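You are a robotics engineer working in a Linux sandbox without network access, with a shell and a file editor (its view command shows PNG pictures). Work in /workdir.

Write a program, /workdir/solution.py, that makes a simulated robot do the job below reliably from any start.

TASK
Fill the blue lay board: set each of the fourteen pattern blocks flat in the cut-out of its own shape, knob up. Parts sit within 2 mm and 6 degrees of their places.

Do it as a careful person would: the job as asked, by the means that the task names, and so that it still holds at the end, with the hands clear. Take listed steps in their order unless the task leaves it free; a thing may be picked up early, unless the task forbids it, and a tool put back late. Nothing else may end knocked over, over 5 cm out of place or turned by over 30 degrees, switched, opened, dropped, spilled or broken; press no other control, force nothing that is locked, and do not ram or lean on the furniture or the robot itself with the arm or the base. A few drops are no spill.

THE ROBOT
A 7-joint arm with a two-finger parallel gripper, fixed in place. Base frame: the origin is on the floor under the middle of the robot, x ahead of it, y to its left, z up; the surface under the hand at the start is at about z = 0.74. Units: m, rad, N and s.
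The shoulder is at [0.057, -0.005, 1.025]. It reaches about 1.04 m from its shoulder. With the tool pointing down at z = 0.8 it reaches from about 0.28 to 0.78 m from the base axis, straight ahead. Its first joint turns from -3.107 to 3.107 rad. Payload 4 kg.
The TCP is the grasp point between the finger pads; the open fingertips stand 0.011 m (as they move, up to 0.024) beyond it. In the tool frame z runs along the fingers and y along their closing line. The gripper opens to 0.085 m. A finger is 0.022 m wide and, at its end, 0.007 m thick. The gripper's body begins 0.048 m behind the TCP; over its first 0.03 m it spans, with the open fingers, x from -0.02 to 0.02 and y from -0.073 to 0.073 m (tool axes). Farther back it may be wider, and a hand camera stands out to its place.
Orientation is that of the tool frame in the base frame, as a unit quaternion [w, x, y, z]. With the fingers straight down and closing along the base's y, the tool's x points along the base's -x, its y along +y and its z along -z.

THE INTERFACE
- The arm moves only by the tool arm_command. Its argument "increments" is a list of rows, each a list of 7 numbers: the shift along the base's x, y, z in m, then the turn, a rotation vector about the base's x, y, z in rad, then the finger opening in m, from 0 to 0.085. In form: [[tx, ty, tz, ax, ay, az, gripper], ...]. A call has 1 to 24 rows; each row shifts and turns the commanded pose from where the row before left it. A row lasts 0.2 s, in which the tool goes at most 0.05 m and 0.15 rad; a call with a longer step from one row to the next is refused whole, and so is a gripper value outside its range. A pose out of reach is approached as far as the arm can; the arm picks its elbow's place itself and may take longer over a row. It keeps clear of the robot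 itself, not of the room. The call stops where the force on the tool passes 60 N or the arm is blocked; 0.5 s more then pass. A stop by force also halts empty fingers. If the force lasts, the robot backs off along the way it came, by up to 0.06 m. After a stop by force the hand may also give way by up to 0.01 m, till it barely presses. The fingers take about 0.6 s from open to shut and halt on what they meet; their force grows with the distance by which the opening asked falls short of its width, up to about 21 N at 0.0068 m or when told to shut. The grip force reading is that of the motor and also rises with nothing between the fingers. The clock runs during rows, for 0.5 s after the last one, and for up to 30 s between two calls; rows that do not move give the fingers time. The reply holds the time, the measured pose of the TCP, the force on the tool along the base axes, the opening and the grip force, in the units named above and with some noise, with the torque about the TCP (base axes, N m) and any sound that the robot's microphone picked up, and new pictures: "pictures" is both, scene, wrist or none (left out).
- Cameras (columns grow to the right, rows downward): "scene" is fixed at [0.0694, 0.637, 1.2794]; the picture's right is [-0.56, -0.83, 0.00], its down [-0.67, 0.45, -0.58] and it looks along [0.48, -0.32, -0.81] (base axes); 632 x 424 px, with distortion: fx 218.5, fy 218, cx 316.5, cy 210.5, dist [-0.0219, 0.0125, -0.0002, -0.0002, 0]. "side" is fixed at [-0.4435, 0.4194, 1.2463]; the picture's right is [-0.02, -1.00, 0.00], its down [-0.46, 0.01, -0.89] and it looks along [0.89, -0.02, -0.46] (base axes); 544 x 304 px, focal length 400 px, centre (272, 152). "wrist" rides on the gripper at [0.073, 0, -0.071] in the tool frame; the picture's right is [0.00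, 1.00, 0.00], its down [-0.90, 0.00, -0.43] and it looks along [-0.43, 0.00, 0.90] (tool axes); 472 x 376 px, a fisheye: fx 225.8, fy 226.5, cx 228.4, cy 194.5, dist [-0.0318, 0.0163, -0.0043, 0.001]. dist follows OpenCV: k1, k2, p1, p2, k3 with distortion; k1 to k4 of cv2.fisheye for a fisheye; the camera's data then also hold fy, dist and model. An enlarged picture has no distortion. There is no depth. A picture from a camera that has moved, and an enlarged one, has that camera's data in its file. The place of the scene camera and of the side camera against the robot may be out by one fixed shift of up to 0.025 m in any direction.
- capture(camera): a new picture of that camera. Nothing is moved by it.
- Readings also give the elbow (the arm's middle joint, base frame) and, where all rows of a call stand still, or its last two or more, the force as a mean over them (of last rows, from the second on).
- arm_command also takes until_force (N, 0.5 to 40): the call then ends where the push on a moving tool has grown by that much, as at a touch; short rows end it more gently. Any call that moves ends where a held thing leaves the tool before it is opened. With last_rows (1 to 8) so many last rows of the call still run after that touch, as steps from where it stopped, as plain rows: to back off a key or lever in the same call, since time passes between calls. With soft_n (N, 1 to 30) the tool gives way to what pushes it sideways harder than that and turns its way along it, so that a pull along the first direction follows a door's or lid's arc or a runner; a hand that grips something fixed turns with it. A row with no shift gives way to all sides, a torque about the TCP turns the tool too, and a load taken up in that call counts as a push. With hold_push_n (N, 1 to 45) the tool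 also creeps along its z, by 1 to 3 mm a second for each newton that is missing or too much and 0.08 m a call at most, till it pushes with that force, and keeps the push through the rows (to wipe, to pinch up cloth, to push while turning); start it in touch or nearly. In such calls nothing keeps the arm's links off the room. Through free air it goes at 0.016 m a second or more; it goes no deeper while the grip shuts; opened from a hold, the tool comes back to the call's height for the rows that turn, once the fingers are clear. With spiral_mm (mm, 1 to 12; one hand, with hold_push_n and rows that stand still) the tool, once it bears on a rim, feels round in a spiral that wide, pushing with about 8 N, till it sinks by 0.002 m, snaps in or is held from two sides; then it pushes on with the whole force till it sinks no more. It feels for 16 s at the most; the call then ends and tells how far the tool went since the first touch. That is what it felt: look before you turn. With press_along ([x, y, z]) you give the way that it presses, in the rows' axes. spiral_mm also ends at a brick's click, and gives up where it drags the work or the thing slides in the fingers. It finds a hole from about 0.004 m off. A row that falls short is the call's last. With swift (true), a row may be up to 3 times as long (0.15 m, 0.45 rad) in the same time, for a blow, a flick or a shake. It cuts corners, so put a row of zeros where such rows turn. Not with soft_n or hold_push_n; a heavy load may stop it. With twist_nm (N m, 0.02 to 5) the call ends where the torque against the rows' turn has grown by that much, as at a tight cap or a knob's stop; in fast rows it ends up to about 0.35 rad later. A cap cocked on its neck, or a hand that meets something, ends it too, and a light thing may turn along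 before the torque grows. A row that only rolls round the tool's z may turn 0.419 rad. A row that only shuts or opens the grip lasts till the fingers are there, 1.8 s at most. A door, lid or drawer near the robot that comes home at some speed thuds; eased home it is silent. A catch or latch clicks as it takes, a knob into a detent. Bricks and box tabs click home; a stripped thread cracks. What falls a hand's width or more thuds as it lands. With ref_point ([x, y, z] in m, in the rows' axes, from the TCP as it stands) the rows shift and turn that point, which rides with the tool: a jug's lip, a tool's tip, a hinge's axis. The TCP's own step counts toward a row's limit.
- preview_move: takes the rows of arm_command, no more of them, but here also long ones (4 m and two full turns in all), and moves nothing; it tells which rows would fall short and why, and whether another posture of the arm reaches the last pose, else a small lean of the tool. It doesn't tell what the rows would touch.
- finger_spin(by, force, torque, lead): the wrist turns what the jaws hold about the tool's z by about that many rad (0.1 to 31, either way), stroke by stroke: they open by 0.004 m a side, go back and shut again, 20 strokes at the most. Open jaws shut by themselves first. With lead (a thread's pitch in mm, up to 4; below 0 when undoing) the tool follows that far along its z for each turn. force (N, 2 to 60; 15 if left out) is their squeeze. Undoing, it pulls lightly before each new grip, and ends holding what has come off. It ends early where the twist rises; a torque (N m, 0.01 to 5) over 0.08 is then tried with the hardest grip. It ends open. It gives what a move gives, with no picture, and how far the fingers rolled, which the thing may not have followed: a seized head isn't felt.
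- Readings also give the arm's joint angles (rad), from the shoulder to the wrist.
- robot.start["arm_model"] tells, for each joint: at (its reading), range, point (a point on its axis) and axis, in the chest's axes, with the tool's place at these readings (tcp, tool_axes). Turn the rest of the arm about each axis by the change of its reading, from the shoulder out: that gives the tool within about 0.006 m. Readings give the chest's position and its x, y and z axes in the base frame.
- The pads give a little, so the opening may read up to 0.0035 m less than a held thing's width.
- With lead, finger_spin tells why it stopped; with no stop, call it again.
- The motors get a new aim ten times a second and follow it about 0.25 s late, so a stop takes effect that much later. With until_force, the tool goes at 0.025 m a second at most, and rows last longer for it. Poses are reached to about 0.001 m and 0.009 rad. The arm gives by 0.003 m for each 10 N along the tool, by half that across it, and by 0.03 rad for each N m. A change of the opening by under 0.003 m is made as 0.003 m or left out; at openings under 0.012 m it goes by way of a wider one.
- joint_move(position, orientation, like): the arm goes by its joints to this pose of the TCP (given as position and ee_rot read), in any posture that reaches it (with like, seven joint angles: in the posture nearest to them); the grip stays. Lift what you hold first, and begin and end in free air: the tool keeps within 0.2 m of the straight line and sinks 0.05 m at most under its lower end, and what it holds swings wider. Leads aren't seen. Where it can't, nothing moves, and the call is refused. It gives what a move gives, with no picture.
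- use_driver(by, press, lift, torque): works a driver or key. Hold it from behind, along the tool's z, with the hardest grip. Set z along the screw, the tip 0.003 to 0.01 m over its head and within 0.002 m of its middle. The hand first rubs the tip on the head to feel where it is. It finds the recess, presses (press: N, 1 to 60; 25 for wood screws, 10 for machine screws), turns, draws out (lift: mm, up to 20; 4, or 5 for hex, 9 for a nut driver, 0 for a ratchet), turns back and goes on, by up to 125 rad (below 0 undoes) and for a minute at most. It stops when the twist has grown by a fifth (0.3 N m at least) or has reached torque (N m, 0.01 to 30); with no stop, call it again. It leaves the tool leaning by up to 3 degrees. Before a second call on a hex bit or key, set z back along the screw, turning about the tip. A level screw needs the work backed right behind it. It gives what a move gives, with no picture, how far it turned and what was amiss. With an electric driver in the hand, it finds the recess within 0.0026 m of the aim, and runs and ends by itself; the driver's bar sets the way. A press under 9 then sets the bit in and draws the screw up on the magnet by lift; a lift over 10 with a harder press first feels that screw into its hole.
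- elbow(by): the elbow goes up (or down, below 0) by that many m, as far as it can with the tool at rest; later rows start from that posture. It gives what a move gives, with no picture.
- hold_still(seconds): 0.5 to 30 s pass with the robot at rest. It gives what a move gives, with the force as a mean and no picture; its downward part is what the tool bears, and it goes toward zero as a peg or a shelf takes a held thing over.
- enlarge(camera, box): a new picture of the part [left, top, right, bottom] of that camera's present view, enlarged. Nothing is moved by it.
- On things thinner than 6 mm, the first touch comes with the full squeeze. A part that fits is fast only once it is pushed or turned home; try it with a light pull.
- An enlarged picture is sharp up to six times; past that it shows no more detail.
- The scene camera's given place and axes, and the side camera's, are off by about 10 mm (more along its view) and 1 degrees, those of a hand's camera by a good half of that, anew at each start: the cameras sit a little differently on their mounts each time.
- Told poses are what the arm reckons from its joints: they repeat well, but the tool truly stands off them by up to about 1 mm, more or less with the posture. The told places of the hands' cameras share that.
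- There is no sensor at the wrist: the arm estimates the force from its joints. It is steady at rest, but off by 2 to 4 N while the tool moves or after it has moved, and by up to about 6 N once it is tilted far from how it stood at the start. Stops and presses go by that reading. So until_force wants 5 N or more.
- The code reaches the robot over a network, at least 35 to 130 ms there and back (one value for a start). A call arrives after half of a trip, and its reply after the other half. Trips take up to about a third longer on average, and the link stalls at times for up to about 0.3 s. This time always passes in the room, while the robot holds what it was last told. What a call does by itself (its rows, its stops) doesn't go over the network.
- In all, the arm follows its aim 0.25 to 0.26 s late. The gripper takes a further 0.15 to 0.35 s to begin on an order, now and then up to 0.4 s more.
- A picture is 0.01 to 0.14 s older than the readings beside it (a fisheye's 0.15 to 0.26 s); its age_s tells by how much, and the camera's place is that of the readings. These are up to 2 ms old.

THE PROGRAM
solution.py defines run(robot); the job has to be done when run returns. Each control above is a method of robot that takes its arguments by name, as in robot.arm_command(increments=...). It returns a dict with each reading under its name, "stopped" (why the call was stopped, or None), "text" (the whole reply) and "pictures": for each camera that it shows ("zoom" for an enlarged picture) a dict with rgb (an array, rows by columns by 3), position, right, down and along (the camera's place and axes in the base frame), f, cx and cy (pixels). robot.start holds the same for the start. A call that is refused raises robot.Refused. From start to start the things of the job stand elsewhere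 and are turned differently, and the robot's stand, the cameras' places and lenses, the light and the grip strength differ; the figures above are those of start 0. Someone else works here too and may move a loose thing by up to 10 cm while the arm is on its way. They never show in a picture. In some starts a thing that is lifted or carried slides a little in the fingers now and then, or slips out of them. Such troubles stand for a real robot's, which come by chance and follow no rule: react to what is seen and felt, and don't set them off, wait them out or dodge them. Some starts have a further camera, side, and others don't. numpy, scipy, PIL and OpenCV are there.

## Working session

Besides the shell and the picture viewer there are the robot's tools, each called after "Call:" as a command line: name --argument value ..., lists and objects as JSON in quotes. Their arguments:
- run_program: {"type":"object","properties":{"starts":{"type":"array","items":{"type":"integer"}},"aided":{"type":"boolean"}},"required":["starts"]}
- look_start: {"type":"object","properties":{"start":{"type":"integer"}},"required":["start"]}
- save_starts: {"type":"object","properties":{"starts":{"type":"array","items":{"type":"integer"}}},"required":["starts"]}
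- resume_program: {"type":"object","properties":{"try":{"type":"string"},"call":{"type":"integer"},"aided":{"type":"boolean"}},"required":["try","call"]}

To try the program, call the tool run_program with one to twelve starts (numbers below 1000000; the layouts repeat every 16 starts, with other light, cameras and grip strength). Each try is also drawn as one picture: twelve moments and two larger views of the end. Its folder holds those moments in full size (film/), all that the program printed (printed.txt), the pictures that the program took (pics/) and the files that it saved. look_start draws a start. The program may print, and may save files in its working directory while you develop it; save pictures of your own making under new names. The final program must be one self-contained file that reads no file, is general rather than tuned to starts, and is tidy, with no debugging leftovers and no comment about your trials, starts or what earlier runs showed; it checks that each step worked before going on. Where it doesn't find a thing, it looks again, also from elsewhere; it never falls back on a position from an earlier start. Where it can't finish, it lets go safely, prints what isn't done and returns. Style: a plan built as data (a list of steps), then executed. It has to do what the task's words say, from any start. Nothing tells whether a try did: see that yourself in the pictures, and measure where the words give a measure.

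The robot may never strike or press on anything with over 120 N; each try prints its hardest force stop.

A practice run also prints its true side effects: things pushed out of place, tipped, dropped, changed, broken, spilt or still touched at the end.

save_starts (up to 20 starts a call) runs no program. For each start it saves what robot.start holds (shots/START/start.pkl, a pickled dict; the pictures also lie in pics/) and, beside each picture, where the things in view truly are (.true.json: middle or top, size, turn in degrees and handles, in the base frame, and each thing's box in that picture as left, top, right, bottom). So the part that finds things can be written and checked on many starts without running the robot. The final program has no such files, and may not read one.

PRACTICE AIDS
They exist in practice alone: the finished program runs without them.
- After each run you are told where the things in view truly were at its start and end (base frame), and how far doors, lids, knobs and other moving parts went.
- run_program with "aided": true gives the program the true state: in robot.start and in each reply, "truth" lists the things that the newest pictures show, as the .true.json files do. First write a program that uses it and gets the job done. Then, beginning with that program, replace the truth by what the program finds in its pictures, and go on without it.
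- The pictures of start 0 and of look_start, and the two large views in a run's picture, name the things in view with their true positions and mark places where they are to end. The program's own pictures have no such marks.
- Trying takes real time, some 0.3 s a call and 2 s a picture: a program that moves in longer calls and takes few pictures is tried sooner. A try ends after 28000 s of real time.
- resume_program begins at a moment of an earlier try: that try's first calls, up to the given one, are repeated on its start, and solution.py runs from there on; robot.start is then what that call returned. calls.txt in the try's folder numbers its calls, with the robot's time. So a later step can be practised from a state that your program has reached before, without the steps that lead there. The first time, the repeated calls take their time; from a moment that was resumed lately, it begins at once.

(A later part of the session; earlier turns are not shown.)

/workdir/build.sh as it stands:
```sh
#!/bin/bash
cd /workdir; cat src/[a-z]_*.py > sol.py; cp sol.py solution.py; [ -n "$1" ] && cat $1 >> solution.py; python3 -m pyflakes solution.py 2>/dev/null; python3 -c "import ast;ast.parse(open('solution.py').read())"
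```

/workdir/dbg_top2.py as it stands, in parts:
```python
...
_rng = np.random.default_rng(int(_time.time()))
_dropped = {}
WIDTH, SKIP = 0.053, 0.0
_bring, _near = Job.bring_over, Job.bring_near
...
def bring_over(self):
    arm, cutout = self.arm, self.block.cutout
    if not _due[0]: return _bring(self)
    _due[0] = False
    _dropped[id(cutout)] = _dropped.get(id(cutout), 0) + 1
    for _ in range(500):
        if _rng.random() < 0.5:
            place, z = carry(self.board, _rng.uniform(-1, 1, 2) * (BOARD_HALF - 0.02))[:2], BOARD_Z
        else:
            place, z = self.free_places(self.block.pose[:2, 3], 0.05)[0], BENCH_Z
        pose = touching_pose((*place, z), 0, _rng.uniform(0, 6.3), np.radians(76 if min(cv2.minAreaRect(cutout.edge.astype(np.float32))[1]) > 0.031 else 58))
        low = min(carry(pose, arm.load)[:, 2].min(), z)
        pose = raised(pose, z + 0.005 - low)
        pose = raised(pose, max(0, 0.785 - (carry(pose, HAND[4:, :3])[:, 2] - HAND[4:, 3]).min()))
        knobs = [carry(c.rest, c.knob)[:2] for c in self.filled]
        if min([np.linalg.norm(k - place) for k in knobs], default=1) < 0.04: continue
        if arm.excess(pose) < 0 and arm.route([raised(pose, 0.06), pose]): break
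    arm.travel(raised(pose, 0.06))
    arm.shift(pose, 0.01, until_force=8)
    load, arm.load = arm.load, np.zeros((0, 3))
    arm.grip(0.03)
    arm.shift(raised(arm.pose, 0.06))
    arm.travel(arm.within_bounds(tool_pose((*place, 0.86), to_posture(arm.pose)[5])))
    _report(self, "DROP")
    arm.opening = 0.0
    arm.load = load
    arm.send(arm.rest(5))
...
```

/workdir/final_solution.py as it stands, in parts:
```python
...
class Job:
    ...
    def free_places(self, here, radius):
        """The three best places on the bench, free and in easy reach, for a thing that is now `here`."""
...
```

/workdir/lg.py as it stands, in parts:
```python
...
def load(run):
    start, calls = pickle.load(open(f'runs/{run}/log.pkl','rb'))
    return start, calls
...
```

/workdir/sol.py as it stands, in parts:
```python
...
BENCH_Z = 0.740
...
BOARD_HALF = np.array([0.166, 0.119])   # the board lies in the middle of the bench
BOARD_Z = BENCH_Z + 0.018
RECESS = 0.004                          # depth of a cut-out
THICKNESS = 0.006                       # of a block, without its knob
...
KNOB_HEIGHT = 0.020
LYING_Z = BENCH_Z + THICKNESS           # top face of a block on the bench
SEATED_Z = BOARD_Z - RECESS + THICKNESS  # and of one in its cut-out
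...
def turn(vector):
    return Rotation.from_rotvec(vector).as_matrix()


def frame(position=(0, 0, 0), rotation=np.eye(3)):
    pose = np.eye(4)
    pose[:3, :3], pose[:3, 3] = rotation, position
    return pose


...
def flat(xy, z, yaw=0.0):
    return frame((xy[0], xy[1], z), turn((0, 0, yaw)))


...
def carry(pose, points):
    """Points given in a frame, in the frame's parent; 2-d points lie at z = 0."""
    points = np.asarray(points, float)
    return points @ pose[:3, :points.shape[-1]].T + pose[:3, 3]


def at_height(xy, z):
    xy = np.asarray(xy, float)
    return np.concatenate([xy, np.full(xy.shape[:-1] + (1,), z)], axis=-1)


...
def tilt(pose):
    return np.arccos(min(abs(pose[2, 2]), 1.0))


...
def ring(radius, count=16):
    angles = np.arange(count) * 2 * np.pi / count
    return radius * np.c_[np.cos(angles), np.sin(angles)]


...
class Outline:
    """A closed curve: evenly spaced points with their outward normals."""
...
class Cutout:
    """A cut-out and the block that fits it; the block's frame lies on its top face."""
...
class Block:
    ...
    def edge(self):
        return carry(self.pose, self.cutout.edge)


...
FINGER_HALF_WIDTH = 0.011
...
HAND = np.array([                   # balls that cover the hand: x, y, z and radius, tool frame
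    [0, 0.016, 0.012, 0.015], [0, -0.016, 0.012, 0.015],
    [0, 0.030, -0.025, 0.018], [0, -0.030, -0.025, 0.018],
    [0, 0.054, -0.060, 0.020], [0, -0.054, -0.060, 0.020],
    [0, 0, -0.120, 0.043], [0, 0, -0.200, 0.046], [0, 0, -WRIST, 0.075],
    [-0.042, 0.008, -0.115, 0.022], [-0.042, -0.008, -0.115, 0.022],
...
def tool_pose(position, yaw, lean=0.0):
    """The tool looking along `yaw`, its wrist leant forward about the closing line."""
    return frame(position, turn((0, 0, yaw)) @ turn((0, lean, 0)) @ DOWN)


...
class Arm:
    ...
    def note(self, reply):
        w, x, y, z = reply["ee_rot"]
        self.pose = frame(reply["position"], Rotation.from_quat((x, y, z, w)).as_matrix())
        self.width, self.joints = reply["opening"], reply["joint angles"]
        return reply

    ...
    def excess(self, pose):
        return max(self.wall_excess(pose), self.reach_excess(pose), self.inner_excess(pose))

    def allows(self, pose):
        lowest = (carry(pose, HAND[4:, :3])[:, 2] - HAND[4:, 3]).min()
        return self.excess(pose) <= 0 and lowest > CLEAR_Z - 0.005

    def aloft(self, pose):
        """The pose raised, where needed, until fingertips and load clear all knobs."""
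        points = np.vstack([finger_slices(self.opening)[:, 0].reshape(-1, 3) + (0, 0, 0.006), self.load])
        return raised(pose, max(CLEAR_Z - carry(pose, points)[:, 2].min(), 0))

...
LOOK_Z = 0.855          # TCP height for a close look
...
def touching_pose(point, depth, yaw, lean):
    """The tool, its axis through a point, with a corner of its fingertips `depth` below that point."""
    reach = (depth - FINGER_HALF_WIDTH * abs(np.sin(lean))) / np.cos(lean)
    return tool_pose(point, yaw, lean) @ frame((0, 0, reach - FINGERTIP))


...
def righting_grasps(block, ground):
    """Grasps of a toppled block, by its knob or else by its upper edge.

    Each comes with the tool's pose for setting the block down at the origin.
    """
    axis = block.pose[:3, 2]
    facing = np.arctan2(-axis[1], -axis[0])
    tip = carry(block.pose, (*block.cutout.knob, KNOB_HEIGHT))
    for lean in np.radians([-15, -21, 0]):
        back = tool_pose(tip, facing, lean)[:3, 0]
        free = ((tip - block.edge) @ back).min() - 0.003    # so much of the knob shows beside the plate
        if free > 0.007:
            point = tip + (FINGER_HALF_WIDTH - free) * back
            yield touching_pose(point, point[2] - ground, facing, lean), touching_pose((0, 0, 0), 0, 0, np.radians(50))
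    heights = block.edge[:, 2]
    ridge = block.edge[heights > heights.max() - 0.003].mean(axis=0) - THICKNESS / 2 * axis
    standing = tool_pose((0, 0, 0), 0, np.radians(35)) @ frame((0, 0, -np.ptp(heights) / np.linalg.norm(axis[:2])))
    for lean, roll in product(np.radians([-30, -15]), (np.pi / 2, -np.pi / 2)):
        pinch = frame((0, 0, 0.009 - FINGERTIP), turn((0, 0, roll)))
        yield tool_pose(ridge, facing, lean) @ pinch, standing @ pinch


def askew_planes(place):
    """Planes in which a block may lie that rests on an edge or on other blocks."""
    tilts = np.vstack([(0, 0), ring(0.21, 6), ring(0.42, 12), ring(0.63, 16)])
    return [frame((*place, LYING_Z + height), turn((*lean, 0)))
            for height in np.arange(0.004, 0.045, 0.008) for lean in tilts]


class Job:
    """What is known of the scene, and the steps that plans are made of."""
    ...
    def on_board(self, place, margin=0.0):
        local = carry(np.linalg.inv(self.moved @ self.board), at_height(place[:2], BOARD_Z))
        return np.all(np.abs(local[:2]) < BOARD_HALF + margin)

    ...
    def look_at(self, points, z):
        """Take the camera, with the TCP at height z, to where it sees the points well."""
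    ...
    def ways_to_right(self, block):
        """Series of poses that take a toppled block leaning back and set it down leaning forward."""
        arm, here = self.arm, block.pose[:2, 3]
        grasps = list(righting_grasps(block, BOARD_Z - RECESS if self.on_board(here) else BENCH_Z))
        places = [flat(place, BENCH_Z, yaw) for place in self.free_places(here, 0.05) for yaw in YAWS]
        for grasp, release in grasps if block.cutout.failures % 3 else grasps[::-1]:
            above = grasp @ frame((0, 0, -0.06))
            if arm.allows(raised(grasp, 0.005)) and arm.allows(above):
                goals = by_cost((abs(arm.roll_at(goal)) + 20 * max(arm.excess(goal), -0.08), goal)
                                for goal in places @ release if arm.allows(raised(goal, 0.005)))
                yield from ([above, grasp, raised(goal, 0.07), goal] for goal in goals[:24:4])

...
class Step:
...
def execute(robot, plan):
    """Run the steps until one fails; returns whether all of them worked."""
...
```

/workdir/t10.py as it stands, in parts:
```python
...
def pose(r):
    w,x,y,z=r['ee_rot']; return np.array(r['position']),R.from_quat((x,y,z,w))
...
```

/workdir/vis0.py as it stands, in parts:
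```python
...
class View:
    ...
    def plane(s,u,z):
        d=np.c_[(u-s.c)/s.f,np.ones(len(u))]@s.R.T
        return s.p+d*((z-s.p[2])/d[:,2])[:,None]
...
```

```bash
cd /workdir && rm -rf src_v4 && cp -r src src_v4 && python3 - <<'EOF'
p='src/f_arm.py'; s=open(p).read()
old=s[s.index('    def allows(self, pose):'):s.index('    def aloft(self, pose):')]
new='''    def allows(self, pose):
        """Whether a pose is in bounds, with the hand's body clear of the knobs that may be under it."""
        balls, radii = carry(pose, HAND[4:, :3]), HAND[4:, 3]
        outside = np.abs(carry(np.linalg.inv(self.bench), balls)[:, :2]) - BOARD_HALF
        knobs = np.where(outside.max(axis=1) < radii, SEATED_Z, LYING_Z) + KNOB_HEIGHT
        return self.excess(pose) <= 0 and np.all(balls[:, 2] - radii > knobs + 0.007)

'''
s=s.replace(old,new); open(p,'w').write(s)
p='src/g_job.py'; s=open(p).read()
s=s.replace("product(np.radians([-30, -15]), (np.pi / 2, -np.pi / 2))","product(np.radians([-30, -15, 0]), (np.pi / 2, -np.pi / 2))")
open(p,'w').write(s)
EOF
cat src/[a-z]_*.py > sol.py; python3 cover.py 150
cat > mkres.py <<'EOF'
import pickle,sys,numpy as np,json
from sol import *
leans=sys.argv[1]
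mount,tint,outl=pickle.load(open('/tmp/b6010.pkl','rb'))
s=pickle.load(open('runs/039_start5013/log.pkl','rb'))[0]
st={k:s[k] for k in ('position','ee_rot','opening','joint angles','chest position','arm_model')}
w={k:v for k,v in s['pictures']['wrist'].items() if k!='rgb'}
st=json.loads(json.dumps(st,default=lambda a:np.asarray(a).tolist())); w=json.loads(json.dumps(w,default=lambda a:np.asarray(a).tolist()))
open('dbg_res2.py','w').write(open('dbg.py').read()+f'''
_grasps = righting_grasps
def righting_grasps(block, ground):
    for g, r in _grasps(block, ground):
        if round(np.degrees(tilt(g))) in {leans} and abs(g[:3, 1] @ block.pose[:3, 2]) > 0.5: yield g, r
def _run(robot):
    st = {st!r}
    st["pictures"] = dict(wrist=dict({w!r}, rgb=np.zeros((376, 472, 3), np.uint8)))
    robot.start = st
    job = Job(robot); arm = job.arm; arm.note(robot.arm_command(increments=[[0.0] * 6 + [0.028]]))
    arm.mount = np.array({mount.tolist()!r}); arm.tint = np.array({tint.tolist()!r}, np.float32)
    arm.bench = job.board = flat((0.475, 0.0525), BOARD_Z, -np.pi / 2)
    c = Cutout(Outline(np.array({outl[2].points.round(5).tolist()!r}))); c.knob, c.failures = np.array([-0.0024, -0.0004]), 1
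    job.cutouts = [c]; place = np.array([0.5, -0.174])
    for _ in range(3):
        job.toppled = place
        if not execute(robot, [Step(job.set_upright)]):
            for remedy in (job.put_down, job.start_over): execute(robot, [Step(remedy)])
        else: place = job.litter[-1]
        job.look_at(at_height(place + ring(0.05), LYING_Z), LOOK_Z)
        t = [t for t in robot.capture(camera="wrist")["truth"] if "pocket" in t["name"]]
        print([(x["centre"], x["tilt"]) for x in t])
        if t and t[0]["tilt"] < 5: break
        if t: place = np.array(t[0]["centre"][:2])
''')
EOF
python3 mkres.py "(0,)" && ./build.sh dbg_res2.py && sed -n 526,530p runs/041_start6010/calls.txt
```

```text
pocket 5 {'all': 0.95, 'along': 0.95, 'else': 1.0, 'near wall': 0.61, 'to robot': 1.0, 'to wall': 0.89}
cuff 5 {'all': 0.96, 'along': 0.97, 'else': 0.99, 'near wall': 0.74, 'to robot': 1.0, 'to wall': 0.89}
facing 6 {'all': 0.94, 'along': 0.95, 'else': 0.98, 'near wall': 0.71, 'to robot': 1.0, 'to wall': 0.88}
collar 7 {'all': 0.97, 'along': 0.97, 'else': 0.99, 'near wall': 0.77, 'to robot': 1.0, 'to wall': 0.92}
yoke 5 {'all': 0.96, 'along': 0.96, 'else': 0.98, 'near wall': 0.76, 'to robot': 1.0, 'to wall': 0.92}
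sleeve 7 {'all': 0.93, 'along': 0.91, 'else': 0.98, 'near wall': 0.47, 'to robot': 1.0, 'to wall': 0.86}
bodice 4 {'all': 0.91, 'along': 0.94, 'else': 0.98, 'near wall': 0.41, 'to robot': 1.0, 'to wall': 0.81}
526 584.4 s preview_move
527 584.4 s preview_move
528 586.6 s arm_command
529 586.7 s capture
530 586.9 s preview_move
```

Call:
resume_program --try "041_start6010" --call 524 --aided true

```text
start 6010: the program ran to its end; ended at 612 s after 22 calls; force stops 0; side effects: none; picture: runs/042_start6010/film.png
truly, at the start (base frame, m): skirt block middle [0.575, -0.182, 0.753], turned -73.0 degrees; skirt block middle [0.388, 0.316, 0.753], turned 88.0 degrees; bodice block middle [0.427, -0.284, 0.753], turned -116.0 degrees; bodice block middle [0.325, 0.413, 0.753], turned 167.0 degrees; bodice block middle [0.652, 0.13, 0.753], turned -21.0 degrees; bodice block middle [0.336, -0.423, 0.753], turned -106.0 degrees; sleeve block middle [0.345, 0.515, 0.753], turned 38.0 degrees; sleeve block middle [0.636, -0.311, 0.753], turned 164.0 degrees; yoke block middle [0.305, 0.184, 0.753], turned -70.0 degrees; collar block middle [0.531, -0.298, 0.753], turned -71.0 degrees; facing block middle [0.556, 0.552, 0.753], turned -64.0 degrees; pocket block middle [0.495, -0.423, 0.753], turned -73.0 degrees; cuff block middle [0.462, -0.187, 0.753], turned 49.0 degrees; cuff block middle [0.569, 0.29, 0.753], turned 41.0 degrees; lay board middle [0.475, 0.052, 0.749], turned -90.0 degrees
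truly, at the end (base frame, m): skirt block middle [0.434, 0.171, 0.767], turned -90.0 degrees; skirt block middle [0.433, 0.107, 0.767], turned 90.0 degrees; bodice block middle [0.541, 0.181, 0.767], turned -90.0 degrees; bodice block middle [0.542, 0.12, 0.767], turned -90.0 degrees; bodice block middle [0.541, 0.061, 0.767], turned -90.0 degrees; bodice block middle [0.541, 0.003, 0.767], turned -90.0 degrees; sleeve block middle [0.52, -0.067, 0.767], turned -90.0 degrees; sleeve block middle [0.466, 0.031, 0.767], turned -90.0 degrees; yoke block middle [0.567, -0.067, 0.767], turned -90.0 degrees; collar block middle [0.419, 0.031, 0.767], turned -90.0 degrees; facing block middle [0.464, -0.036, 0.767], turned -90.0 degrees; pocket block middle [0.523, -0.201, 0.753], turned -45.0 degrees; cuff block middle [0.383, 0.043, 0.767], turned -90.0 degrees; cuff block middle [0.42, -0.047, 0.767], turned -90.0 degrees; lay board middle [0.475, 0.052, 0.749], turned -90.0 degrees
[([0.523, -0.201, 0.753], 0)]
```

```bash
cd /workdir && cat runs/042_start6010/out.txt; python3 mkres.py "(15,)" && ./build.sh dbg_res2.py
```

```text
  5 toppled? 0.76 [ 498.59 -174.71  754.67] 124.2794658933769 9.999999999999998
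  6 right 0.0 [ 0.51 -0.17  0.79] [ 0.51 -0.21  0.78]
 11 grip 0.0059
 22 real s 31 cpu 3
```

Call:
resume_program --try "041_start6010" --call 524 --aided true

```text
start 6010: the program ran to its end; ended at 613 s after 22 calls; force stops 0; side effects: none; picture: runs/043_start6010/film.png
truly, at the start (base frame, m): skirt block middle [0.575, -0.182, 0.753], turned -73.0 degrees; skirt block middle [0.388, 0.316, 0.753], turned 88.0 degrees; bodice block middle [0.427, -0.284, 0.753], turned -116.0 degrees; bodice block middle [0.325, 0.413, 0.753], turned 167.0 degrees; bodice block middle [0.652, 0.13, 0.753], turned -21.0 degrees; bodice block middle [0.336, -0.423, 0.753], turned -106.0 degrees; sleeve block middle [0.345, 0.515, 0.753], turned 38.0 degrees; sleeve block middle [0.636, -0.311, 0.753], turned 164.0 degrees; yoke block middle [0.305, 0.184, 0.753], turned -70.0 degrees; collar block middle [0.531, -0.298, 0.753], turned -71.0 degrees; facing block middle [0.556, 0.552, 0.753], turned -64.0 degrees; pocket block middle [0.495, -0.423, 0.753], turned -73.0 degrees; cuff block middle [0.462, -0.187, 0.753], turned 49.0 degrees; cuff block middle [0.569, 0.29, 0.753], turned 41.0 degrees; lay board middle [0.475, 0.052, 0.749], turned -90.0 degrees
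truly, at the end (base frame, m): skirt block middle [0.434, 0.171, 0.767], turned -90.0 degrees; skirt block middle [0.433, 0.107, 0.767], turned 90.0 degrees; bodice block middle [0.541, 0.181, 0.767], turned -90.0 degrees; bodice block middle [0.542, 0.12, 0.767], turned -90.0 degrees; bodice block middle [0.541, 0.061, 0.767], turned -90.0 degrees; bodice block middle [0.541, 0.003, 0.767], turned -90.0 degrees; sleeve block middle [0.52, -0.067, 0.767], turned -90.0 degrees; sleeve block middle [0.466, 0.031, 0.767], turned -90.0 degrees; yoke block middle [0.567, -0.067, 0.767], turned -90.0 degrees; collar block middle [0.419, 0.031, 0.767], turned -90.0 degrees; facing block middle [0.464, -0.036, 0.767], turned -90.0 degrees; pocket block middle [0.524, -0.202, 0.753], turned -45.0 degrees; cuff block middle [0.383, 0.043, 0.767], turned -90.0 degrees; cuff block middle [0.42, -0.047, 0.767], turned -90.0 degrees; lay board middle [0.475, 0.052, 0.749], turned -90.0 degrees
[([0.524, -0.202, 0.753], 0)]
```

```bash
cd /workdir && cat runs/043_start6010/out.txt; python3 mkres.py "(20,)" && ./build.sh dbg_res2.py && sed -i 's/np.radians(\[-30, -15, 0\])/np.radians([20])/' solution.py && grep -n "np.radians(\[20\])" solution.py
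```

```text
  5 toppled? 0.8 [ 498.59 -173.71  754.67] 124.2794658933769 9.999999999999998
  6 right 14.99999999999997 [ 0.51 -0.17  0.79] [ 0.51 -0.21  0.78]
 11 grip 0.0059
 22 real s 31 cpu 2
1014:    for lean, roll in product(np.radians([20]), (np.pi / 2, -np.pi / 2)):
```

Call:
resume_program --try "041_start6010" --call 524 --aided true

```text
start 6010: the program ran to its end; ended at 612 s after 22 calls; force stops 0; side effects: none; picture: runs/044_start6010/film.png
truly, at the start (base frame, m): skirt block middle [0.575, -0.182, 0.753], turned -73.0 degrees; skirt block middle [0.388, 0.316, 0.753], turned 88.0 degrees; bodice block middle [0.427, -0.284, 0.753], turned -116.0 degrees; bodice block middle [0.325, 0.413, 0.753], turned 167.0 degrees; bodice block middle [0.652, 0.13, 0.753], turned -21.0 degrees; bodice block middle [0.336, -0.423, 0.753], turned -106.0 degrees; sleeve block middle [0.345, 0.515, 0.753], turned 38.0 degrees; sleeve block middle [0.636, -0.311, 0.753], turned 164.0 degrees; yoke block middle [0.305, 0.184, 0.753], turned -70.0 degrees; collar block middle [0.531, -0.298, 0.753], turned -71.0 degrees; facing block middle [0.556, 0.552, 0.753], turned -64.0 degrees; pocket block middle [0.495, -0.423, 0.753], turned -73.0 degrees; cuff block middle [0.462, -0.187, 0.753], turned 49.0 degrees; cuff block middle [0.569, 0.29, 0.753], turned 41.0 degrees; lay board middle [0.475, 0.052, 0.749], turned -90.0 degrees
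truly, at the end (base frame, m): skirt block middle [0.434, 0.171, 0.767], turned -90.0 degrees; skirt block middle [0.433, 0.107, 0.767], turned 90.0 degrees; bodice block middle [0.541, 0.181, 0.767], turned -90.0 degrees; bodice block middle [0.542, 0.12, 0.767], turned -90.0 degrees; bodice block middle [0.541, 0.061, 0.767], turned -90.0 degrees; bodice block middle [0.541, 0.003, 0.767], turned -90.0 degrees; sleeve block middle [0.52, -0.067, 0.767], turned -90.0 degrees; sleeve block middle [0.466, 0.031, 0.767], turned -90.0 degrees; yoke block middle [0.567, -0.067, 0.767], turned -90.0 degrees; collar block middle [0.419, 0.031, 0.767], turned -90.0 degrees; facing block middle [0.464, -0.036, 0.767], turned -90.0 degrees; pocket block middle [0.524, -0.2, 0.753], turned -45.0 degrees; cuff block middle [0.383, 0.043, 0.767], turned -90.0 degrees; cuff block middle [0.42, -0.047, 0.767], turned -90.0 degrees; lay board middle [0.475, 0.052, 0.749], turned -90.0 degrees
[([0.524, -0.2, 0.753], 0)]
```

```bash
cd /workdir && cat runs/044_start6010/out.txt
```

```text
  5 toppled? 0.8 [ 498.59 -173.71  754.67] 124.2794658933769 9.999999999999998
  6 right 19.999999999999975 [ 0.5  -0.17  0.79] [ 0.51 -0.21  0.78]
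 11 grip 0.0059
 22 real s 30 cpu 2
```

```bash
cd /workdir && python3 - <<'EOF'
p='src/g_job.py'; s=open(p).read()
old=s[s.index('def righting_grasps('):s.index('def askew_planes(')]
new='''def knob_grasps(block, ground):
    """Grasps of a toppled block by its knob, each with the tool's pose for setting it down at the origin."""
    facing = np.arctan2(-block.pose[1, 2], -block.pose[0, 2])
    tip = carry(block.pose, (*block.cutout.knob, KNOB_HEIGHT))
    for lean in np.radians([-15, -21, 0]):
        back = tool_pose(tip, facing, lean)[:3, 0]
        free = ((tip - block.edge) @ back).min() - 0.003    # so much of the knob shows beside the plate
        if free > 0.007:
            point = tip + (FINGER_HALF_WIDTH - free) * back
            yield touching_pose(point, point[2] - ground, facing, lean), touching_pose((0, 0, 0), 0, 0, np.radians(50))


def edge_grasps(block):
    """The same for grasps by its upper edge, where the shutting fingers turn the plate into their plane."""
    axis, heights = block.pose[:3, 2], block.edge[:, 2]
    facing = turn((0, 0, np.arctan2(-axis[1], -axis[0])))
    ridge = block.edge[heights > heights.max() - 0.003].mean(axis=0) - THICKNESS / 2 * axis
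    standing = frame(rotation=turn((0, np.radians(35), 0))) @ frame((0, 0, np.ptp(heights) / np.linalg.norm(axis[:2])))
    for sideways, lean, yaw in product(np.radians([0, 25]), np.radians([-30, -15, 0, 20]), (np.pi / 2, -np.pi / 2)):
        pinch = touching_pose((0, 0, 0), 0.009, yaw, sideways)
        yield frame(ridge, facing @ turn((0, lean, 0))) @ pinch, standing @ pinch


'''
s=s.replace(old,new)
s=s.replace('''        grasps = list(righting_grasps(block, BOARD_Z - RECESS if self.on_board(here) else BENCH_Z))
''','''        by_knob = list(knob_grasps(block, BOARD_Z - RECESS if self.on_board(here) else BENCH_Z))
        by_edge = list(edge_grasps(block))
''')
s=s.replace("in grasps if block.cutout.failures % 3 else grasps[::-1]:","in by_knob + by_edge if block.cutout.failures % 3 else by_edge + by_knob:")
open(p,'w').write(s)
p='mkres.py'; s=open(p).read()
a=s.index('_grasps = righting_grasps'); b=s.index('def _run(robot)')
s=s[:a]+'''_grasps = edge_grasps
def knob_grasps(block, ground): return []
def edge_grasps(block): return list(_grasps(block)){leans}
'''+s[b:]
open(p,'w').write(s)
EOF
cat src/[a-z]_*.py > sol.py; python3 cover.py 150; python3 mkres.py "[8:]" && ./build.sh dbg_res2.py
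```

```text
pocket 5 {'all': 0.99, 'along': 0.98, 'else': 1.0, 'near wall': 0.94, 'to robot': 1.0, 'to wall': 1.0}
cuff 5 {'all': 0.99, 'along': 0.99, 'else': 1.0, 'near wall': 0.95, 'to robot': 1.0, 'to wall': 1.0}
facing 6 {'all': 0.99, 'along': 0.99, 'else': 1.0, 'near wall': 0.95, 'to robot': 1.0, 'to wall': 1.0}
collar 7 {'all': 1.0, 'along': 1.0, 'else': 1.0, 'near wall': 1.0, 'to robot': 1.0, 'to wall': 1.0}
yoke 5 {'all': 1.0, 'along': 1.0, 'else': 1.0, 'near wall': 1.0, 'to robot': 1.0, 'to wall': 1.0}
sleeve 7 {'all': 0.99, 'along': 0.97, 'else': 1.0, 'near wall': 0.88, 'to robot': 1.0, 'to wall': 1.0}
bodice 4 {'all': 0.99, 'along': 0.99, 'else': 1.0, 'near wall': 0.94, 'to robot': 1.0, 'to wall': 1.0}
```

Call:
resume_program --try "041_start6010" --call 524 --aided true

```text
start 6010: the program ran to its end; ended at 613 s after 22 calls; force stops 0; side effects: none; picture: runs/045_start6010/film.png
truly, at the start (base frame, m): skirt block middle [0.575, -0.182, 0.753], turned -73.0 degrees; skirt block middle [0.388, 0.316, 0.753], turned 88.0 degrees; bodice block middle [0.427, -0.284, 0.753], turned -116.0 degrees; bodice block middle [0.325, 0.413, 0.753], turned 167.0 degrees; bodice block middle [0.652, 0.13, 0.753], turned -21.0 degrees; bodice block middle [0.336, -0.423, 0.753], turned -106.0 degrees; sleeve block middle [0.345, 0.515, 0.753], turned 38.0 degrees; sleeve block middle [0.636, -0.311, 0.753], turned 164.0 degrees; yoke block middle [0.305, 0.184, 0.753], turned -70.0 degrees; collar block middle [0.531, -0.298, 0.753], turned -71.0 degrees; facing block middle [0.556, 0.552, 0.753], turned -64.0 degrees; pocket block middle [0.495, -0.423, 0.753], turned -73.0 degrees; cuff block middle [0.462, -0.187, 0.753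], turned 49.0 degrees; cuff block middle [0.569, 0.29, 0.753], turned 41.0 degrees; lay board middle [0.475, 0.052, 0.749], turned -90.0 degrees
truly, at the end (base frame, m): skirt block middle [0.434, 0.171, 0.767], turned -90.0 degrees; skirt block middle [0.433, 0.107, 0.767], turned 90.0 degrees; bodice block middle [0.541, 0.181, 0.767], turned -90.0 degrees; bodice block middle [0.542, 0.12, 0.767], turned -90.0 degrees; bodice block middle [0.541, 0.061, 0.767], turned -90.0 degrees; bodice block middle [0.541, 0.003, 0.767], turned -90.0 degrees; sleeve block middle [0.52, -0.067, 0.767], turned -90.0 degrees; sleeve block middle [0.466, 0.031, 0.767], turned -90.0 degrees; yoke block middle [0.567, -0.067, 0.767], turned -90.0 degrees; collar block middle [0.419, 0.031, 0.767], turned -90.0 degrees; facing block middle [0.464, -0.036, 0.767], turned -90.0 degrees; pocket block middle [0.524, -0.2, 0.753], turned -46.0 degrees; cuff block middle [0.383, 0.043, 0.767], turned -90.0 degrees; cuff block middle [0.42, -0.047, 0.767], turned -90.0 degrees; lay board middle [0.475, 0.052, 0.749], turned -90.0 degrees
[([0.524, -0.2, 0.753], 0)]
```

```bash
cd /workdir && cat runs/045_start6010/out.txt
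```

```text
  5 toppled? 0.81 [ 499.59 -174.71  754.67] 124.2794658933769 9.999999999999998
  6 right 28.90455563305442 [ 0.51 -0.16  0.79] [ 0.51 -0.2   0.79]
 11 grip 0.0059
 22 real s 31 cpu 2
```

```bash
cd /workdir && python3 - <<'EOF'
s=open('dbg_top2.py').read()
s=s.replace('''        if _rng.random() < 0.5:
''','''        if _rng.random() < 0.35:
''').replace('''            place, z = self.free_places(self.block.pose[:2, 3], 0.05)[0], BENCH_Z
''','''            place, z = carry(self.board, (_rng.uniform(-0.45, 0.45), _rng.uniform(-0.02, 0.15)))[:2], BENCH_Z
            if self.on_board(place, 0.03) or np.linalg.norm(place) > 0.76 or min([np.linalg.norm(o - place) for o in self.litter], default=1) < 0.08: continue
''').replace("WIDTH, SKIP = 0.053, 0.0","WIDTH, SKIP = 0.049, 0.0")
open('dbg_top3.py','w').write(s)
EOF
./build.sh dbg_top3.py
```

```text
(no output)
```

Call:
run_program --starts '[6010,6000,6003]' --aided true

```text
start 6010: the program ran to its end; ended at 1507 s after 1087 calls; force stops 0; side effects: none; picture: runs/046_start6010/film.png
truly, at the start (base frame, m): skirt block middle [0.575, -0.182, 0.753], turned -73.0 degrees; skirt block middle [0.388, 0.316, 0.753], turned 88.0 degrees; bodice block middle [0.427, -0.284, 0.753], turned -116.0 degrees; bodice block middle [0.325, 0.413, 0.753], turned 167.0 degrees; bodice block middle [0.652, 0.13, 0.753], turned -21.0 degrees; bodice block middle [0.336, -0.423, 0.753], turned -106.0 degrees; sleeve block middle [0.345, 0.515, 0.753], turned 38.0 degrees; sleeve block middle [0.636, -0.311, 0.753], turned 164.0 degrees; yoke block middle [0.305, 0.184, 0.753], turned -70.0 degrees; collar block middle [0.531, -0.298, 0.753], turned -71.0 degrees; facing block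 middle [0.556, 0.552, 0.753], turned -64.0 degrees; pocket block middle [0.495, -0.423, 0.753], turned -73.0 degrees; cuff block middle [0.462, -0.187, 0.753], turned 49.0 degrees; cuff block middle [0.569, 0.29, 0.753], turned 41.0 degrees; lay board middle [0.475, 0.052, 0.749], turned -90.0 degrees
truly, at the end (base frame, m): skirt block middle [0.434, 0.171, 0.767], turned -90.0 degrees; skirt block middle [0.433, 0.107, 0.767], turned 90.0 degrees; bodice block middle [0.541, 0.18, 0.767], turned -90.0 degrees; bodice block middle [0.541, 0.12, 0.767], turned -90.0 degrees; bodice block middle [0.542, 0.061, 0.767], turned -90.0 degrees; bodice block middle [0.542, 0.003, 0.767], turned -90.0 degrees; sleeve block middle [0.466, 0.032, 0.767], turned -90.0 degrees; sleeve block middle [0.52, -0.067, 0.767], turned -90.0 degrees; yoke block middle [0.567, -0.067, 0.767], turned -90.0 degrees; collar block middle [0.418, 0.03, 0.767], turned -90.0 degrees; facing block middle [0.465, -0.035, 0.767], turned -90.0 degrees; pocket block middle [0.465, -0.084, 0.767], turned -90.0 degrees; cuff block middle [0.383, 0.043, 0.767], turned -90.0 degrees; cuff block middle [0.419, -0.048, 0.767], turned -90.0 degrees; lay board middle [0.475, 0.052, 0.749], turned -90.0 degrees
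bring_over: a block slipped out of the fingers
identify: a block lies on its side
bring_over: a block slipped out of the fingers
untwist: it found no way there; nothing moved
bring_over: a block slipped out of the fingers
identify: no block where one was expected
identify: a block lies on its side
pick: a block slipped out of the fingers
bring_over: a block slipped out of the fingers
bring_over: a block slipped out of the fingers
identify: a block lies on its side
set_upright: a block slipped out of the fingers
identify: a block lies on its side
identify: a block lies on its side
bring_over: a block slipped out of the fingers
identify: a block lies on its side
bring_over: a block slipped out of the fingers
bring_over: a block slipped out of the fingers
identify: no block where one was expected
All 14 blocks lie in their cut-outs.

start 6000: the program ran to its end; ended at 1256 s after 1010 calls; force stops 0; side effects: none; picture: runs/046_start6000/film.png
truly, at the start (base frame, m): skirt block middle [0.584, 0.226, 0.753], turned -50.0 degrees; skirt block middle [0.096, 0.44, 0.753], turned 132.0 degrees; bodice block middle [0.346, 0.154, 0.753], turned -136.0 degrees; bodice block middle [0.268, 0.705, 0.753], turned -60.0 degrees; bodice block middle [0.41, 0.583, 0.753], turned 31.0 degrees; bodice block middle [0.639, -0.048, 0.753], turned -58.0 degrees; sleeve block middle [0.119, 0.643, 0.753], turned 92.0 degrees; sleeve block middle [0.734, 0.155, 0.753], turned -30.0 degrees; yoke block middle [0.198, 0.518, 0.753], turned 168.0 degrees; collar block middle [0.619, 0.378, 0.753], turned 32.0 degrees; facing block middle [0.149, 0.345, 0.753], turned -25.0 degrees; pocket block middle [0.538, 0.067, 0.753], turned 176.0 degrees; cuff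 block middle [0.493, 0.01, 0.753], turned -94.0 degrees; cuff block middle [0.244, 0.585, 0.753], turned -99.0 degrees; lay board middle [0.37, 0.373, 0.749], turned -45.0 degrees
truly, at the end (base frame, m): skirt block middle [0.256, 0.428, 0.767], turned -44.0 degrees; skirt block middle [0.302, 0.382, 0.767], turned 135.0 degrees; bodice block middle [0.326, 0.51, 0.767], turned -45.0 degrees; bodice block middle [0.368, 0.467, 0.767], turned -45.0 degrees; bodice block middle [0.41, 0.426, 0.767], turned -45.0 degrees; bodice block middle [0.452, 0.385, 0.767], turned -45.0 degrees; sleeve block middle [0.486, 0.32, 0.767], turned -45.0 degrees; sleeve block middle [0.378, 0.352, 0.767], turned -45.0 degrees; yoke block middle [0.519, 0.353, 0.767], turned -45.0 degrees; collar block middle [0.344, 0.318, 0.767], turned -45.0 degrees; facing block middle [0.424, 0.304, 0.767], turned -45.0 degrees; pocket block middle [0.458, 0.269, 0.767], turned -45.0 degrees; cuff block middle [0.311, 0.301, 0.767], turned -45.0 degrees; cuff block middle [0.401, 0.262, 0.767], turned -45.0 degrees; lay board middle [0.37, 0.373, 0.749], turned -45.0 degrees
bring_over: a block slipped out of the fingers
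bring_over: a block slipped out of the fingers
identify: a block lies on its side
bring_over: a block slipped out of the fingers
bring_over: a block slipped out of the fingers
pick: a block slipped out of the fingers
bring_over: a block slipped out of the fingers
bring_over: a block slipped out of the fingers
identify: a block lies on its side
identify: a block lies on its side
bring_over: a block slipped out of the fingers
bring_over: a block slipped out of the fingers
All 14 blocks lie in their cut-outs.

start 6003: the program ran to its end; ended at 1423 s after 1020 calls; force stops 0; side effects: none; picture: runs/046_start6003/film.png
truly, at the start (base frame, m): skirt block middle [0.621, -0.288, 0.753], turned 131.0 degrees; skirt block middle [0.347, 0.218, 0.753], turned 70.0 degrees; bodice block middle [0.5, -0.57, 0.753], turned 21.0 degrees; bodice block middle [0.611, 0.353, 0.753], turned -114.0 degrees; bodice block middle [0.661, -0.054, 0.753], turned -57.0 degrees; bodice block middle [0.46, -0.312, 0.753], turned 104.0 degrees; sleeve block middle [0.445, 0.326, 0.753], turned -158.0 degrees; sleeve block middle [0.424, -0.437, 0.753], turned 87.0 degrees; yoke block middle [0.452, 0.218, 0.753], turned -92.0 degrees; collar block middle [0.629, -0.416, 0.753], turned 148.0 degrees; facing block middle [0.556, 0.248, 0.753], turned -159.0 degrees; pocket block middle [0.537, -0.4, 0.753], turned 32.0 degrees; cuff block middle [0.311, -0.264, 0.753], turned -132.0 degrees; cuff block middle [0.326, 0.402, 0.753], turned -48.0 degrees
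truly, at the end (base frame, m): skirt block middle [0.434, 0.071, 0.767], turned -90.0 degrees; skirt block middle [0.434, 0.007, 0.767], turned 90.0 degrees; bodice block middle [0.541, 0.08, 0.767], turned -90.0 degrees; bodice block middle [0.541, 0.02, 0.767], turned -90.0 degrees; bodice block middle [0.542, -0.04, 0.767], turned -90.0 degrees; bodice block middle [0.541, -0.097, 0.767], turned -90.0 degrees; sleeve block middle [0.466, -0.07, 0.767], turned -90.0 degrees; sleeve block middle [0.521, -0.167, 0.767], turned -90.0 degrees; yoke block middle [0.567, -0.166, 0.767], turned -90.0 degrees; collar block middle [0.418, -0.069, 0.767], turned -90.0 degrees; facing block middle [0.464, -0.135, 0.767], turned -90.0 degrees; pocket block middle [0.465, -0.184, 0.767], turned -90.0 degrees; cuff block middle [0.383, -0.057, 0.767], turned -90.0 degrees; cuff block middle [0.419, -0.149, 0.767], turned -90.0 degrees; lay board middle [0.475, -0.048, 0.749], turned -90.0 degrees
bring_over: a block slipped out of the fingers
bring_over: a block slipped out of the fingers
bring_over: a block slipped out of the fingers
identify: no block where one was expected
bring_over: a block slipped out of the fingers
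bring_over: a block slipped out of the fingers
untwist: it found no way there; nothing moved
identify: a block lies on its side
untwist: it found no way there; nothing moved
bring_over: a block slipped out of the fingers
untwist: it found no way there; nothing moved
identify: a block lies on its side
untwist: it found no way there; nothing moved
bring_over: a block slipped out of the fingers
untwist: it found no way there; nothing moved
identify: a block lies on its side
untwist: it found no way there; nothing moved
identify: no block where one was expected
untwist: it found no way there; nothing moved
bring_over: a block slipped out of the fingers
identify: a block lies on its side
All 14 blocks lie in their cut-outs.
```

```bash
cd /workdir && cp fallback_final_v4.py solution.py; for r in runs/046_*; do echo == $r; grep -E "DROP|RIGHTED| right |toppled|TROUBLE|STOPPED|SOUND|Error" $r/out.txt | cut -c1-170; done
```

```text
== runs/046_start6000
 84 DROP [('sleeve block', [0.505, 0.339, 0.771], 0), ('collar block', [0.619, 0.378, 0.753], 0)]
 85 TROUBLE bring_over Trouble('a block slipped out of the fingers')
183 DROP [('bodice block', [0.346, 0.154, 0.753], 0), ('yoke block', [0.348, 0.247, 0.769], 111)]
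184 TROUBLE bring_over Trouble('a block slipped out of the fingers')
213 toppled? 0.89 [344.8  252.75 767.04] 119.43259709300261 -50.00000000000001
213 TROUBLE identify Trouble('a block lies on its side')
217 toppled? 0.92 [341.91 251.62 767.91] 110.01267811954386 -50.00000000000001
218 right 15.000000000000018 [0.37 0.25 0.78] [0.58 0.22 0.76]
235 RIGHTED [('yoke block', [0.598, 0.213, 0.753], 0)]
280 DROP [('sleeve block', [0.734, 0.155, 0.753], 0), ('cuff block', [0.672, 0.091, 0.753], 0)]
281 TROUBLE bring_over Trouble('a block slipped out of the fingers')
353 DROP [('sleeve block', [0.689, 0.254, 0.753], 0)]
354 TROUBLE bring_over Trouble('a block slipped out of the fingers')
415 STOPPED stopped in row 4: the held thing left the tool; the commanded pose is now the measured one
415 TROUBLE pick Trouble('a block slipped out of the fingers')
462 DROP [('pocket block', [0.67, 0.213, 0.752], 124)]
463 TROUBLE bring_over Trouble('a block slipped out of the fingers')
577 DROP [('bodice block', [0.346, 0.154, 0.753], 0), ('cuff block', [0.431, 0.208, 0.767], 105)]
578 TROUBLE bring_over Trouble('a block slipped out of the fingers')
607 toppled? 0.89 [432.97 215.86 766.72] 102.64747588977374 -80.00000000000003
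607 TROUBLE identify Trouble('a block lies on its side')
611 toppled? 0.9 [433.24 214.97 766.66] 103.32484795097811 -80.00000000000003
612 right 15.000000000000018 [0.43 0.2  0.78] [0.47 0.11 0.76]
630 RIGHTED [('cuff block', [0.47, 0.111, 0.753], 0)]
656 toppled? 0.92 [681.31 217.87 753.06] 130.07171946980267 -149.99999999999997
656 TROUBLE identify Trouble('a block lies on its side')
660 toppled? 0.9 [680.11 219.75 754.36] 122.66941181773703 -150.0
661 right 15.000000000000018 [0.66 0.21 0.77] [0.63 0.16 0.76]
678 RIGHTED [('pocket block', [0.62, 0.152, 0.753], 0)]
751 DROP [('facing block', [0.679, 0.201, 0.753], 0)]
752 TROUBLE bring_over Trouble('a block slipped out of the fingers')
887 DROP [('collar block', [0.259, 0.577, 0.753], 0)]
888 TROUBLE bring_over Trouble('a block slipped out of the fingers')
== runs/046_start6003
106 DROP [('sleeve block', [0.64, 0.07, 0.753], 0)]
107 TROUBLE bring_over Trouble('a block slipped out of the fingers')
177 DROP [('yoke block', [0.473, 0.243, 0.753], 0), ('facing block', [0.556, 0.248, 0.753], 0)]
178 TROUBLE bring_over Trouble('a block slipped out of the fingers')
249 DROP [('pocket block', [0.422, -0.149, 0.771], 0)]
250 TROUBLE bring_over Trouble('a block slipped out of the fingers')
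301 toppled? 0.17 [ 469.52 -185.47  769.27] 128.95541356973385 180.0
301 TROUBLE identify Trouble('no block where one was expected')
324 DROP [('bodice block', [0.5, -0.57, 0.753], 0), ('facing block', [0.504, -0.462, 0.753], 0)]
325 TROUBLE bring_over Trouble('a block slipped out of the fingers')
442 DROP [('cuff block', [0.396, -0.147, 0.767], 103)]
443 TROUBLE bring_over Trouble('a block slipped out of the fingers')
446 TROUBLE untwist Refused('it found no way there; nothing moved')
474 toppled? 0.87 [ 403.38 -151.96  766.69] 103.79798868206191 115.0
474 TROUBLE identify Trouble('a block lies on its side')
476 TROUBLE untwist Refused('it found no way there; nothing moved')
480 toppled? 0.9 [ 401.38 -151.96  766.69] 103.79798868206191 115.0
481 right 15.000000000000018 [ 0.39 -0.14  0.78] [ 0.38 -0.27  0.76]
498 RIGHTED [('cuff block', [0.375, -0.269, 0.753], 0)]
544 DROP [('cuff block', [0.534, -0.034, 0.763], 104)]
545 TROUBLE bring_over Trouble('a block slipped out of the fingers')
548 TROUBLE untwist Refused('it found no way there; nothing moved')
576 toppled? 0.75 [530.97 -40.33 766.77] 101.54629383460282 80.0
576 TROUBLE identify Trouble('a block lies on its side')
578 TROUBLE untwist Refused('it found no way there; nothing moved')
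582 toppled? 0.77 [531.97 -40.33 766.77] 101.54629383460282 80.0
583 right 15.000000000000018 [ 0.54 -0.02  0.78] [0.48 0.22 0.76]
601 RIGHTED [('cuff block', [0.477, 0.222, 0.753], 0)]
748 DROP [('sleeve block', [0.442, 0.008, 0.773], 132)]
749 TROUBLE bring_over Trouble('a block slipped out of the fingers')
752 TROUBLE untwist Refused('it found no way there; nothing moved')
780 toppled? 0.87 [439.63   1.35 770.51] 135.04169193214608 74.99999999999999
780 TROUBLE identify Trouble('a block lies on its side')
782 TROUBLE untwist Refused('it found no way there; nothing moved')
786 toppled? 0.86 [440.63   2.35 770.51] 135.04169193214608 74.99999999999999
787 right 29.999999999999993 [0.45 0.03 0.8 ] [0.43 0.16 0.79]
804 RIGHTED [('sleeve block', [0.431, 0.168, 0.753], 0)]
832 toppled? 0.19 [438.98  -4.36 769.53] 140.22156292904762 65.0
832 TROUBLE identify Trouble('no block where one was expected')
834 TROUBLE untwist Refused('it found no way there; nothing moved')
874 DROP [('collar block', [0.383, -0.121, 0.767], 125)]
875 TROUBLE bring_over Trouble('a block slipped out of the fingers')
906 toppled? 0.83 [ 388.84 -117.    766.91] 128.32957765574844 -145.00000000000003
906 TROUBLE identify Trouble('a block lies on its side')
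910 toppled? 0.83 [ 388.84 -117.    766.91] 128.32957765574844 -145.00000000000003
911 right 15.000000000000018 [ 0.37 -0.13  0.78] [ 0.39 -0.3   0.76]
928 RIGHTED [('collar block', [0.384, -0.296, 0.753], 0)]
== runs/046_start6010
 84 DROP [('collar block', [0.393, -0.079, 0.77], 101)]
 85 TROUBLE bring_over Trouble('a block slipped out of the fingers')
114 toppled? 0.88 [394.56 -72.69 770.22] 101.4053899726125 -95.0
114 TROUBLE identify Trouble('a block lies on its side')
118 toppled? 0.88 [393.56 -72.69 770.22] 101.4053899726125 -95.0
119 right 15.000000000000043 [ 0.39 -0.09  0.78] [0.45 0.39 0.76]
135 RIGHTED [('skirt block', [0.388, 0.316, 0.753], 0), ('bodice block', [0.325, 0.413, 0.753], 0), ('collar block', [0.456, 0.391, 0.753], 0)]
183 DROP [('bodice block', [0.427, -0.284, 0.753], 0), ('pocket block', [0.495, -0.423, 0.753], 0), ('cuff block', [0.526, -0.328, 0.753], 0)]
184 TROUBLE bring_over Trouble('a block slipped out of the fingers')
187 TROUBLE untwist Refused('it found no way there; nothing moved')
233 DROP [('pocket block', [0.473, -0.151, 0.751], 119)]
234 TROUBLE bring_over Trouble('a block slipped out of the fingers')
265 toppled? 0.06 [491.86 -66.27 766.95] 90.15131447815709 175.0
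265 TROUBLE identify Trouble('no block where one was expected')
269 toppled? 0.92 [ 472.07 -156.55  756.6 ] 117.55373829429305 74.99999999999999
269 TROUBLE identify Trouble('a block lies on its side')
273 toppled? 0.91 [ 473.07 -156.55  756.6 ] 117.55373829429305 74.99999999999999
274 right 15.000000000000018 [ 0.48 -0.14  0.77] [0.48 0.39 0.76]
290 RIGHTED [('skirt block', [0.388, 0.316, 0.753], 0), ('pocket block', [0.479, 0.388, 0.753], 0)]
395 STOPPED stopped in row 5: the held thing left the tool; the commanded pose is now the measured one
395 TROUBLE pick Trouble('a block slipped out of the fingers')
465 DROP [('sleeve block', [0.479, -0.372, 0.753], 0)]
466 TROUBLE bring_over Trouble('a block slipped out of the fingers')
514 DROP [('sleeve block', [0.556, 0.044, 0.771], 0)]
515 TROUBLE bring_over Trouble('a block slipped out of the fingers')
568 toppled? 0.9 [590.11 273.08 750.68] 102.53115921134646 -29.99999999999998
568 TROUBLE identify Trouble('a block lies on its side')
572 toppled? 0.9 [590.11 273.08 750.68] 102.53115921134646 -29.99999999999998
573 right 0.0 [0.59 0.27 0.78] [0.52 0.31 0.77]
579 STOPPED stopped in row 5: the held thing left the tool; the commanded pose is now the measured one
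579 TROUBLE set_upright Trouble('a block slipped out of the fingers')
608 toppled? 0.88 [586.47 265.94 750.68] 102.53115921134646 -45.00000000000002
608 TROUBLE identify Trouble('a block lies on its side')
612 toppled? 0.9 [586.47 266.94 750.68] 102.53115921134646 -45.00000000000002
613 right 0.0 [0.59 0.27 0.78] [0.52 0.34 0.77]
629 RIGHTED [('cuff block', [0.545, 0.308, 0.749], 103)]
633 toppled? 0.87 [540.1  312.89 750.08] 112.89264591887222 -60.00000000000005
633 TROUBLE identify Trouble('a block lies on its side')
637 toppled? 0.9 [540.1  312.89 750.68] 102.53115921134646 -60.00000000000005
638 right 14.99999999999997 [0.55 0.3  0.77] [0.51 0.3  0.76]
654 RIGHTED [('cuff block', [0.517, 0.304, 0.753], 0)]
673 TROUBLE bring_over Trouble('a block slipped out of the fingers')
705 toppled? 0.81 [544.48 -71.   766.64] 103.63598293524755 -145.0
705 TROUBLE identify Trouble('a block lies on its side')
709 toppled? 0.8 [544.48 -72.   766.64] 103.63598293524755 -145.0
710 right 15.000000000000018 [ 0.53 -0.08  0.78] [ 0.51 -0.19  0.76]
727 RIGHTED [('cuff block', [0.509, -0.195, 0.753], 0)]
819 DROP [('sleeve block', [0.636, -0.311, 0.753], 0), ('yoke block', [0.597, -0.381, 0.753], 0)]
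820 TROUBLE bring_over Trouble('a block slipped out of the fingers')
908 DROP [('facing block', [0.627, 0.412, 0.753], 0)]
909 TROUBLE bring_over Trouble('a block slipped out of the fingers')
978 toppled? 0.0 [616.75 365.85 759.71] 117.67392343946719 0.0
978 TROUBLE identify Trouble('no block where one was expected')
```

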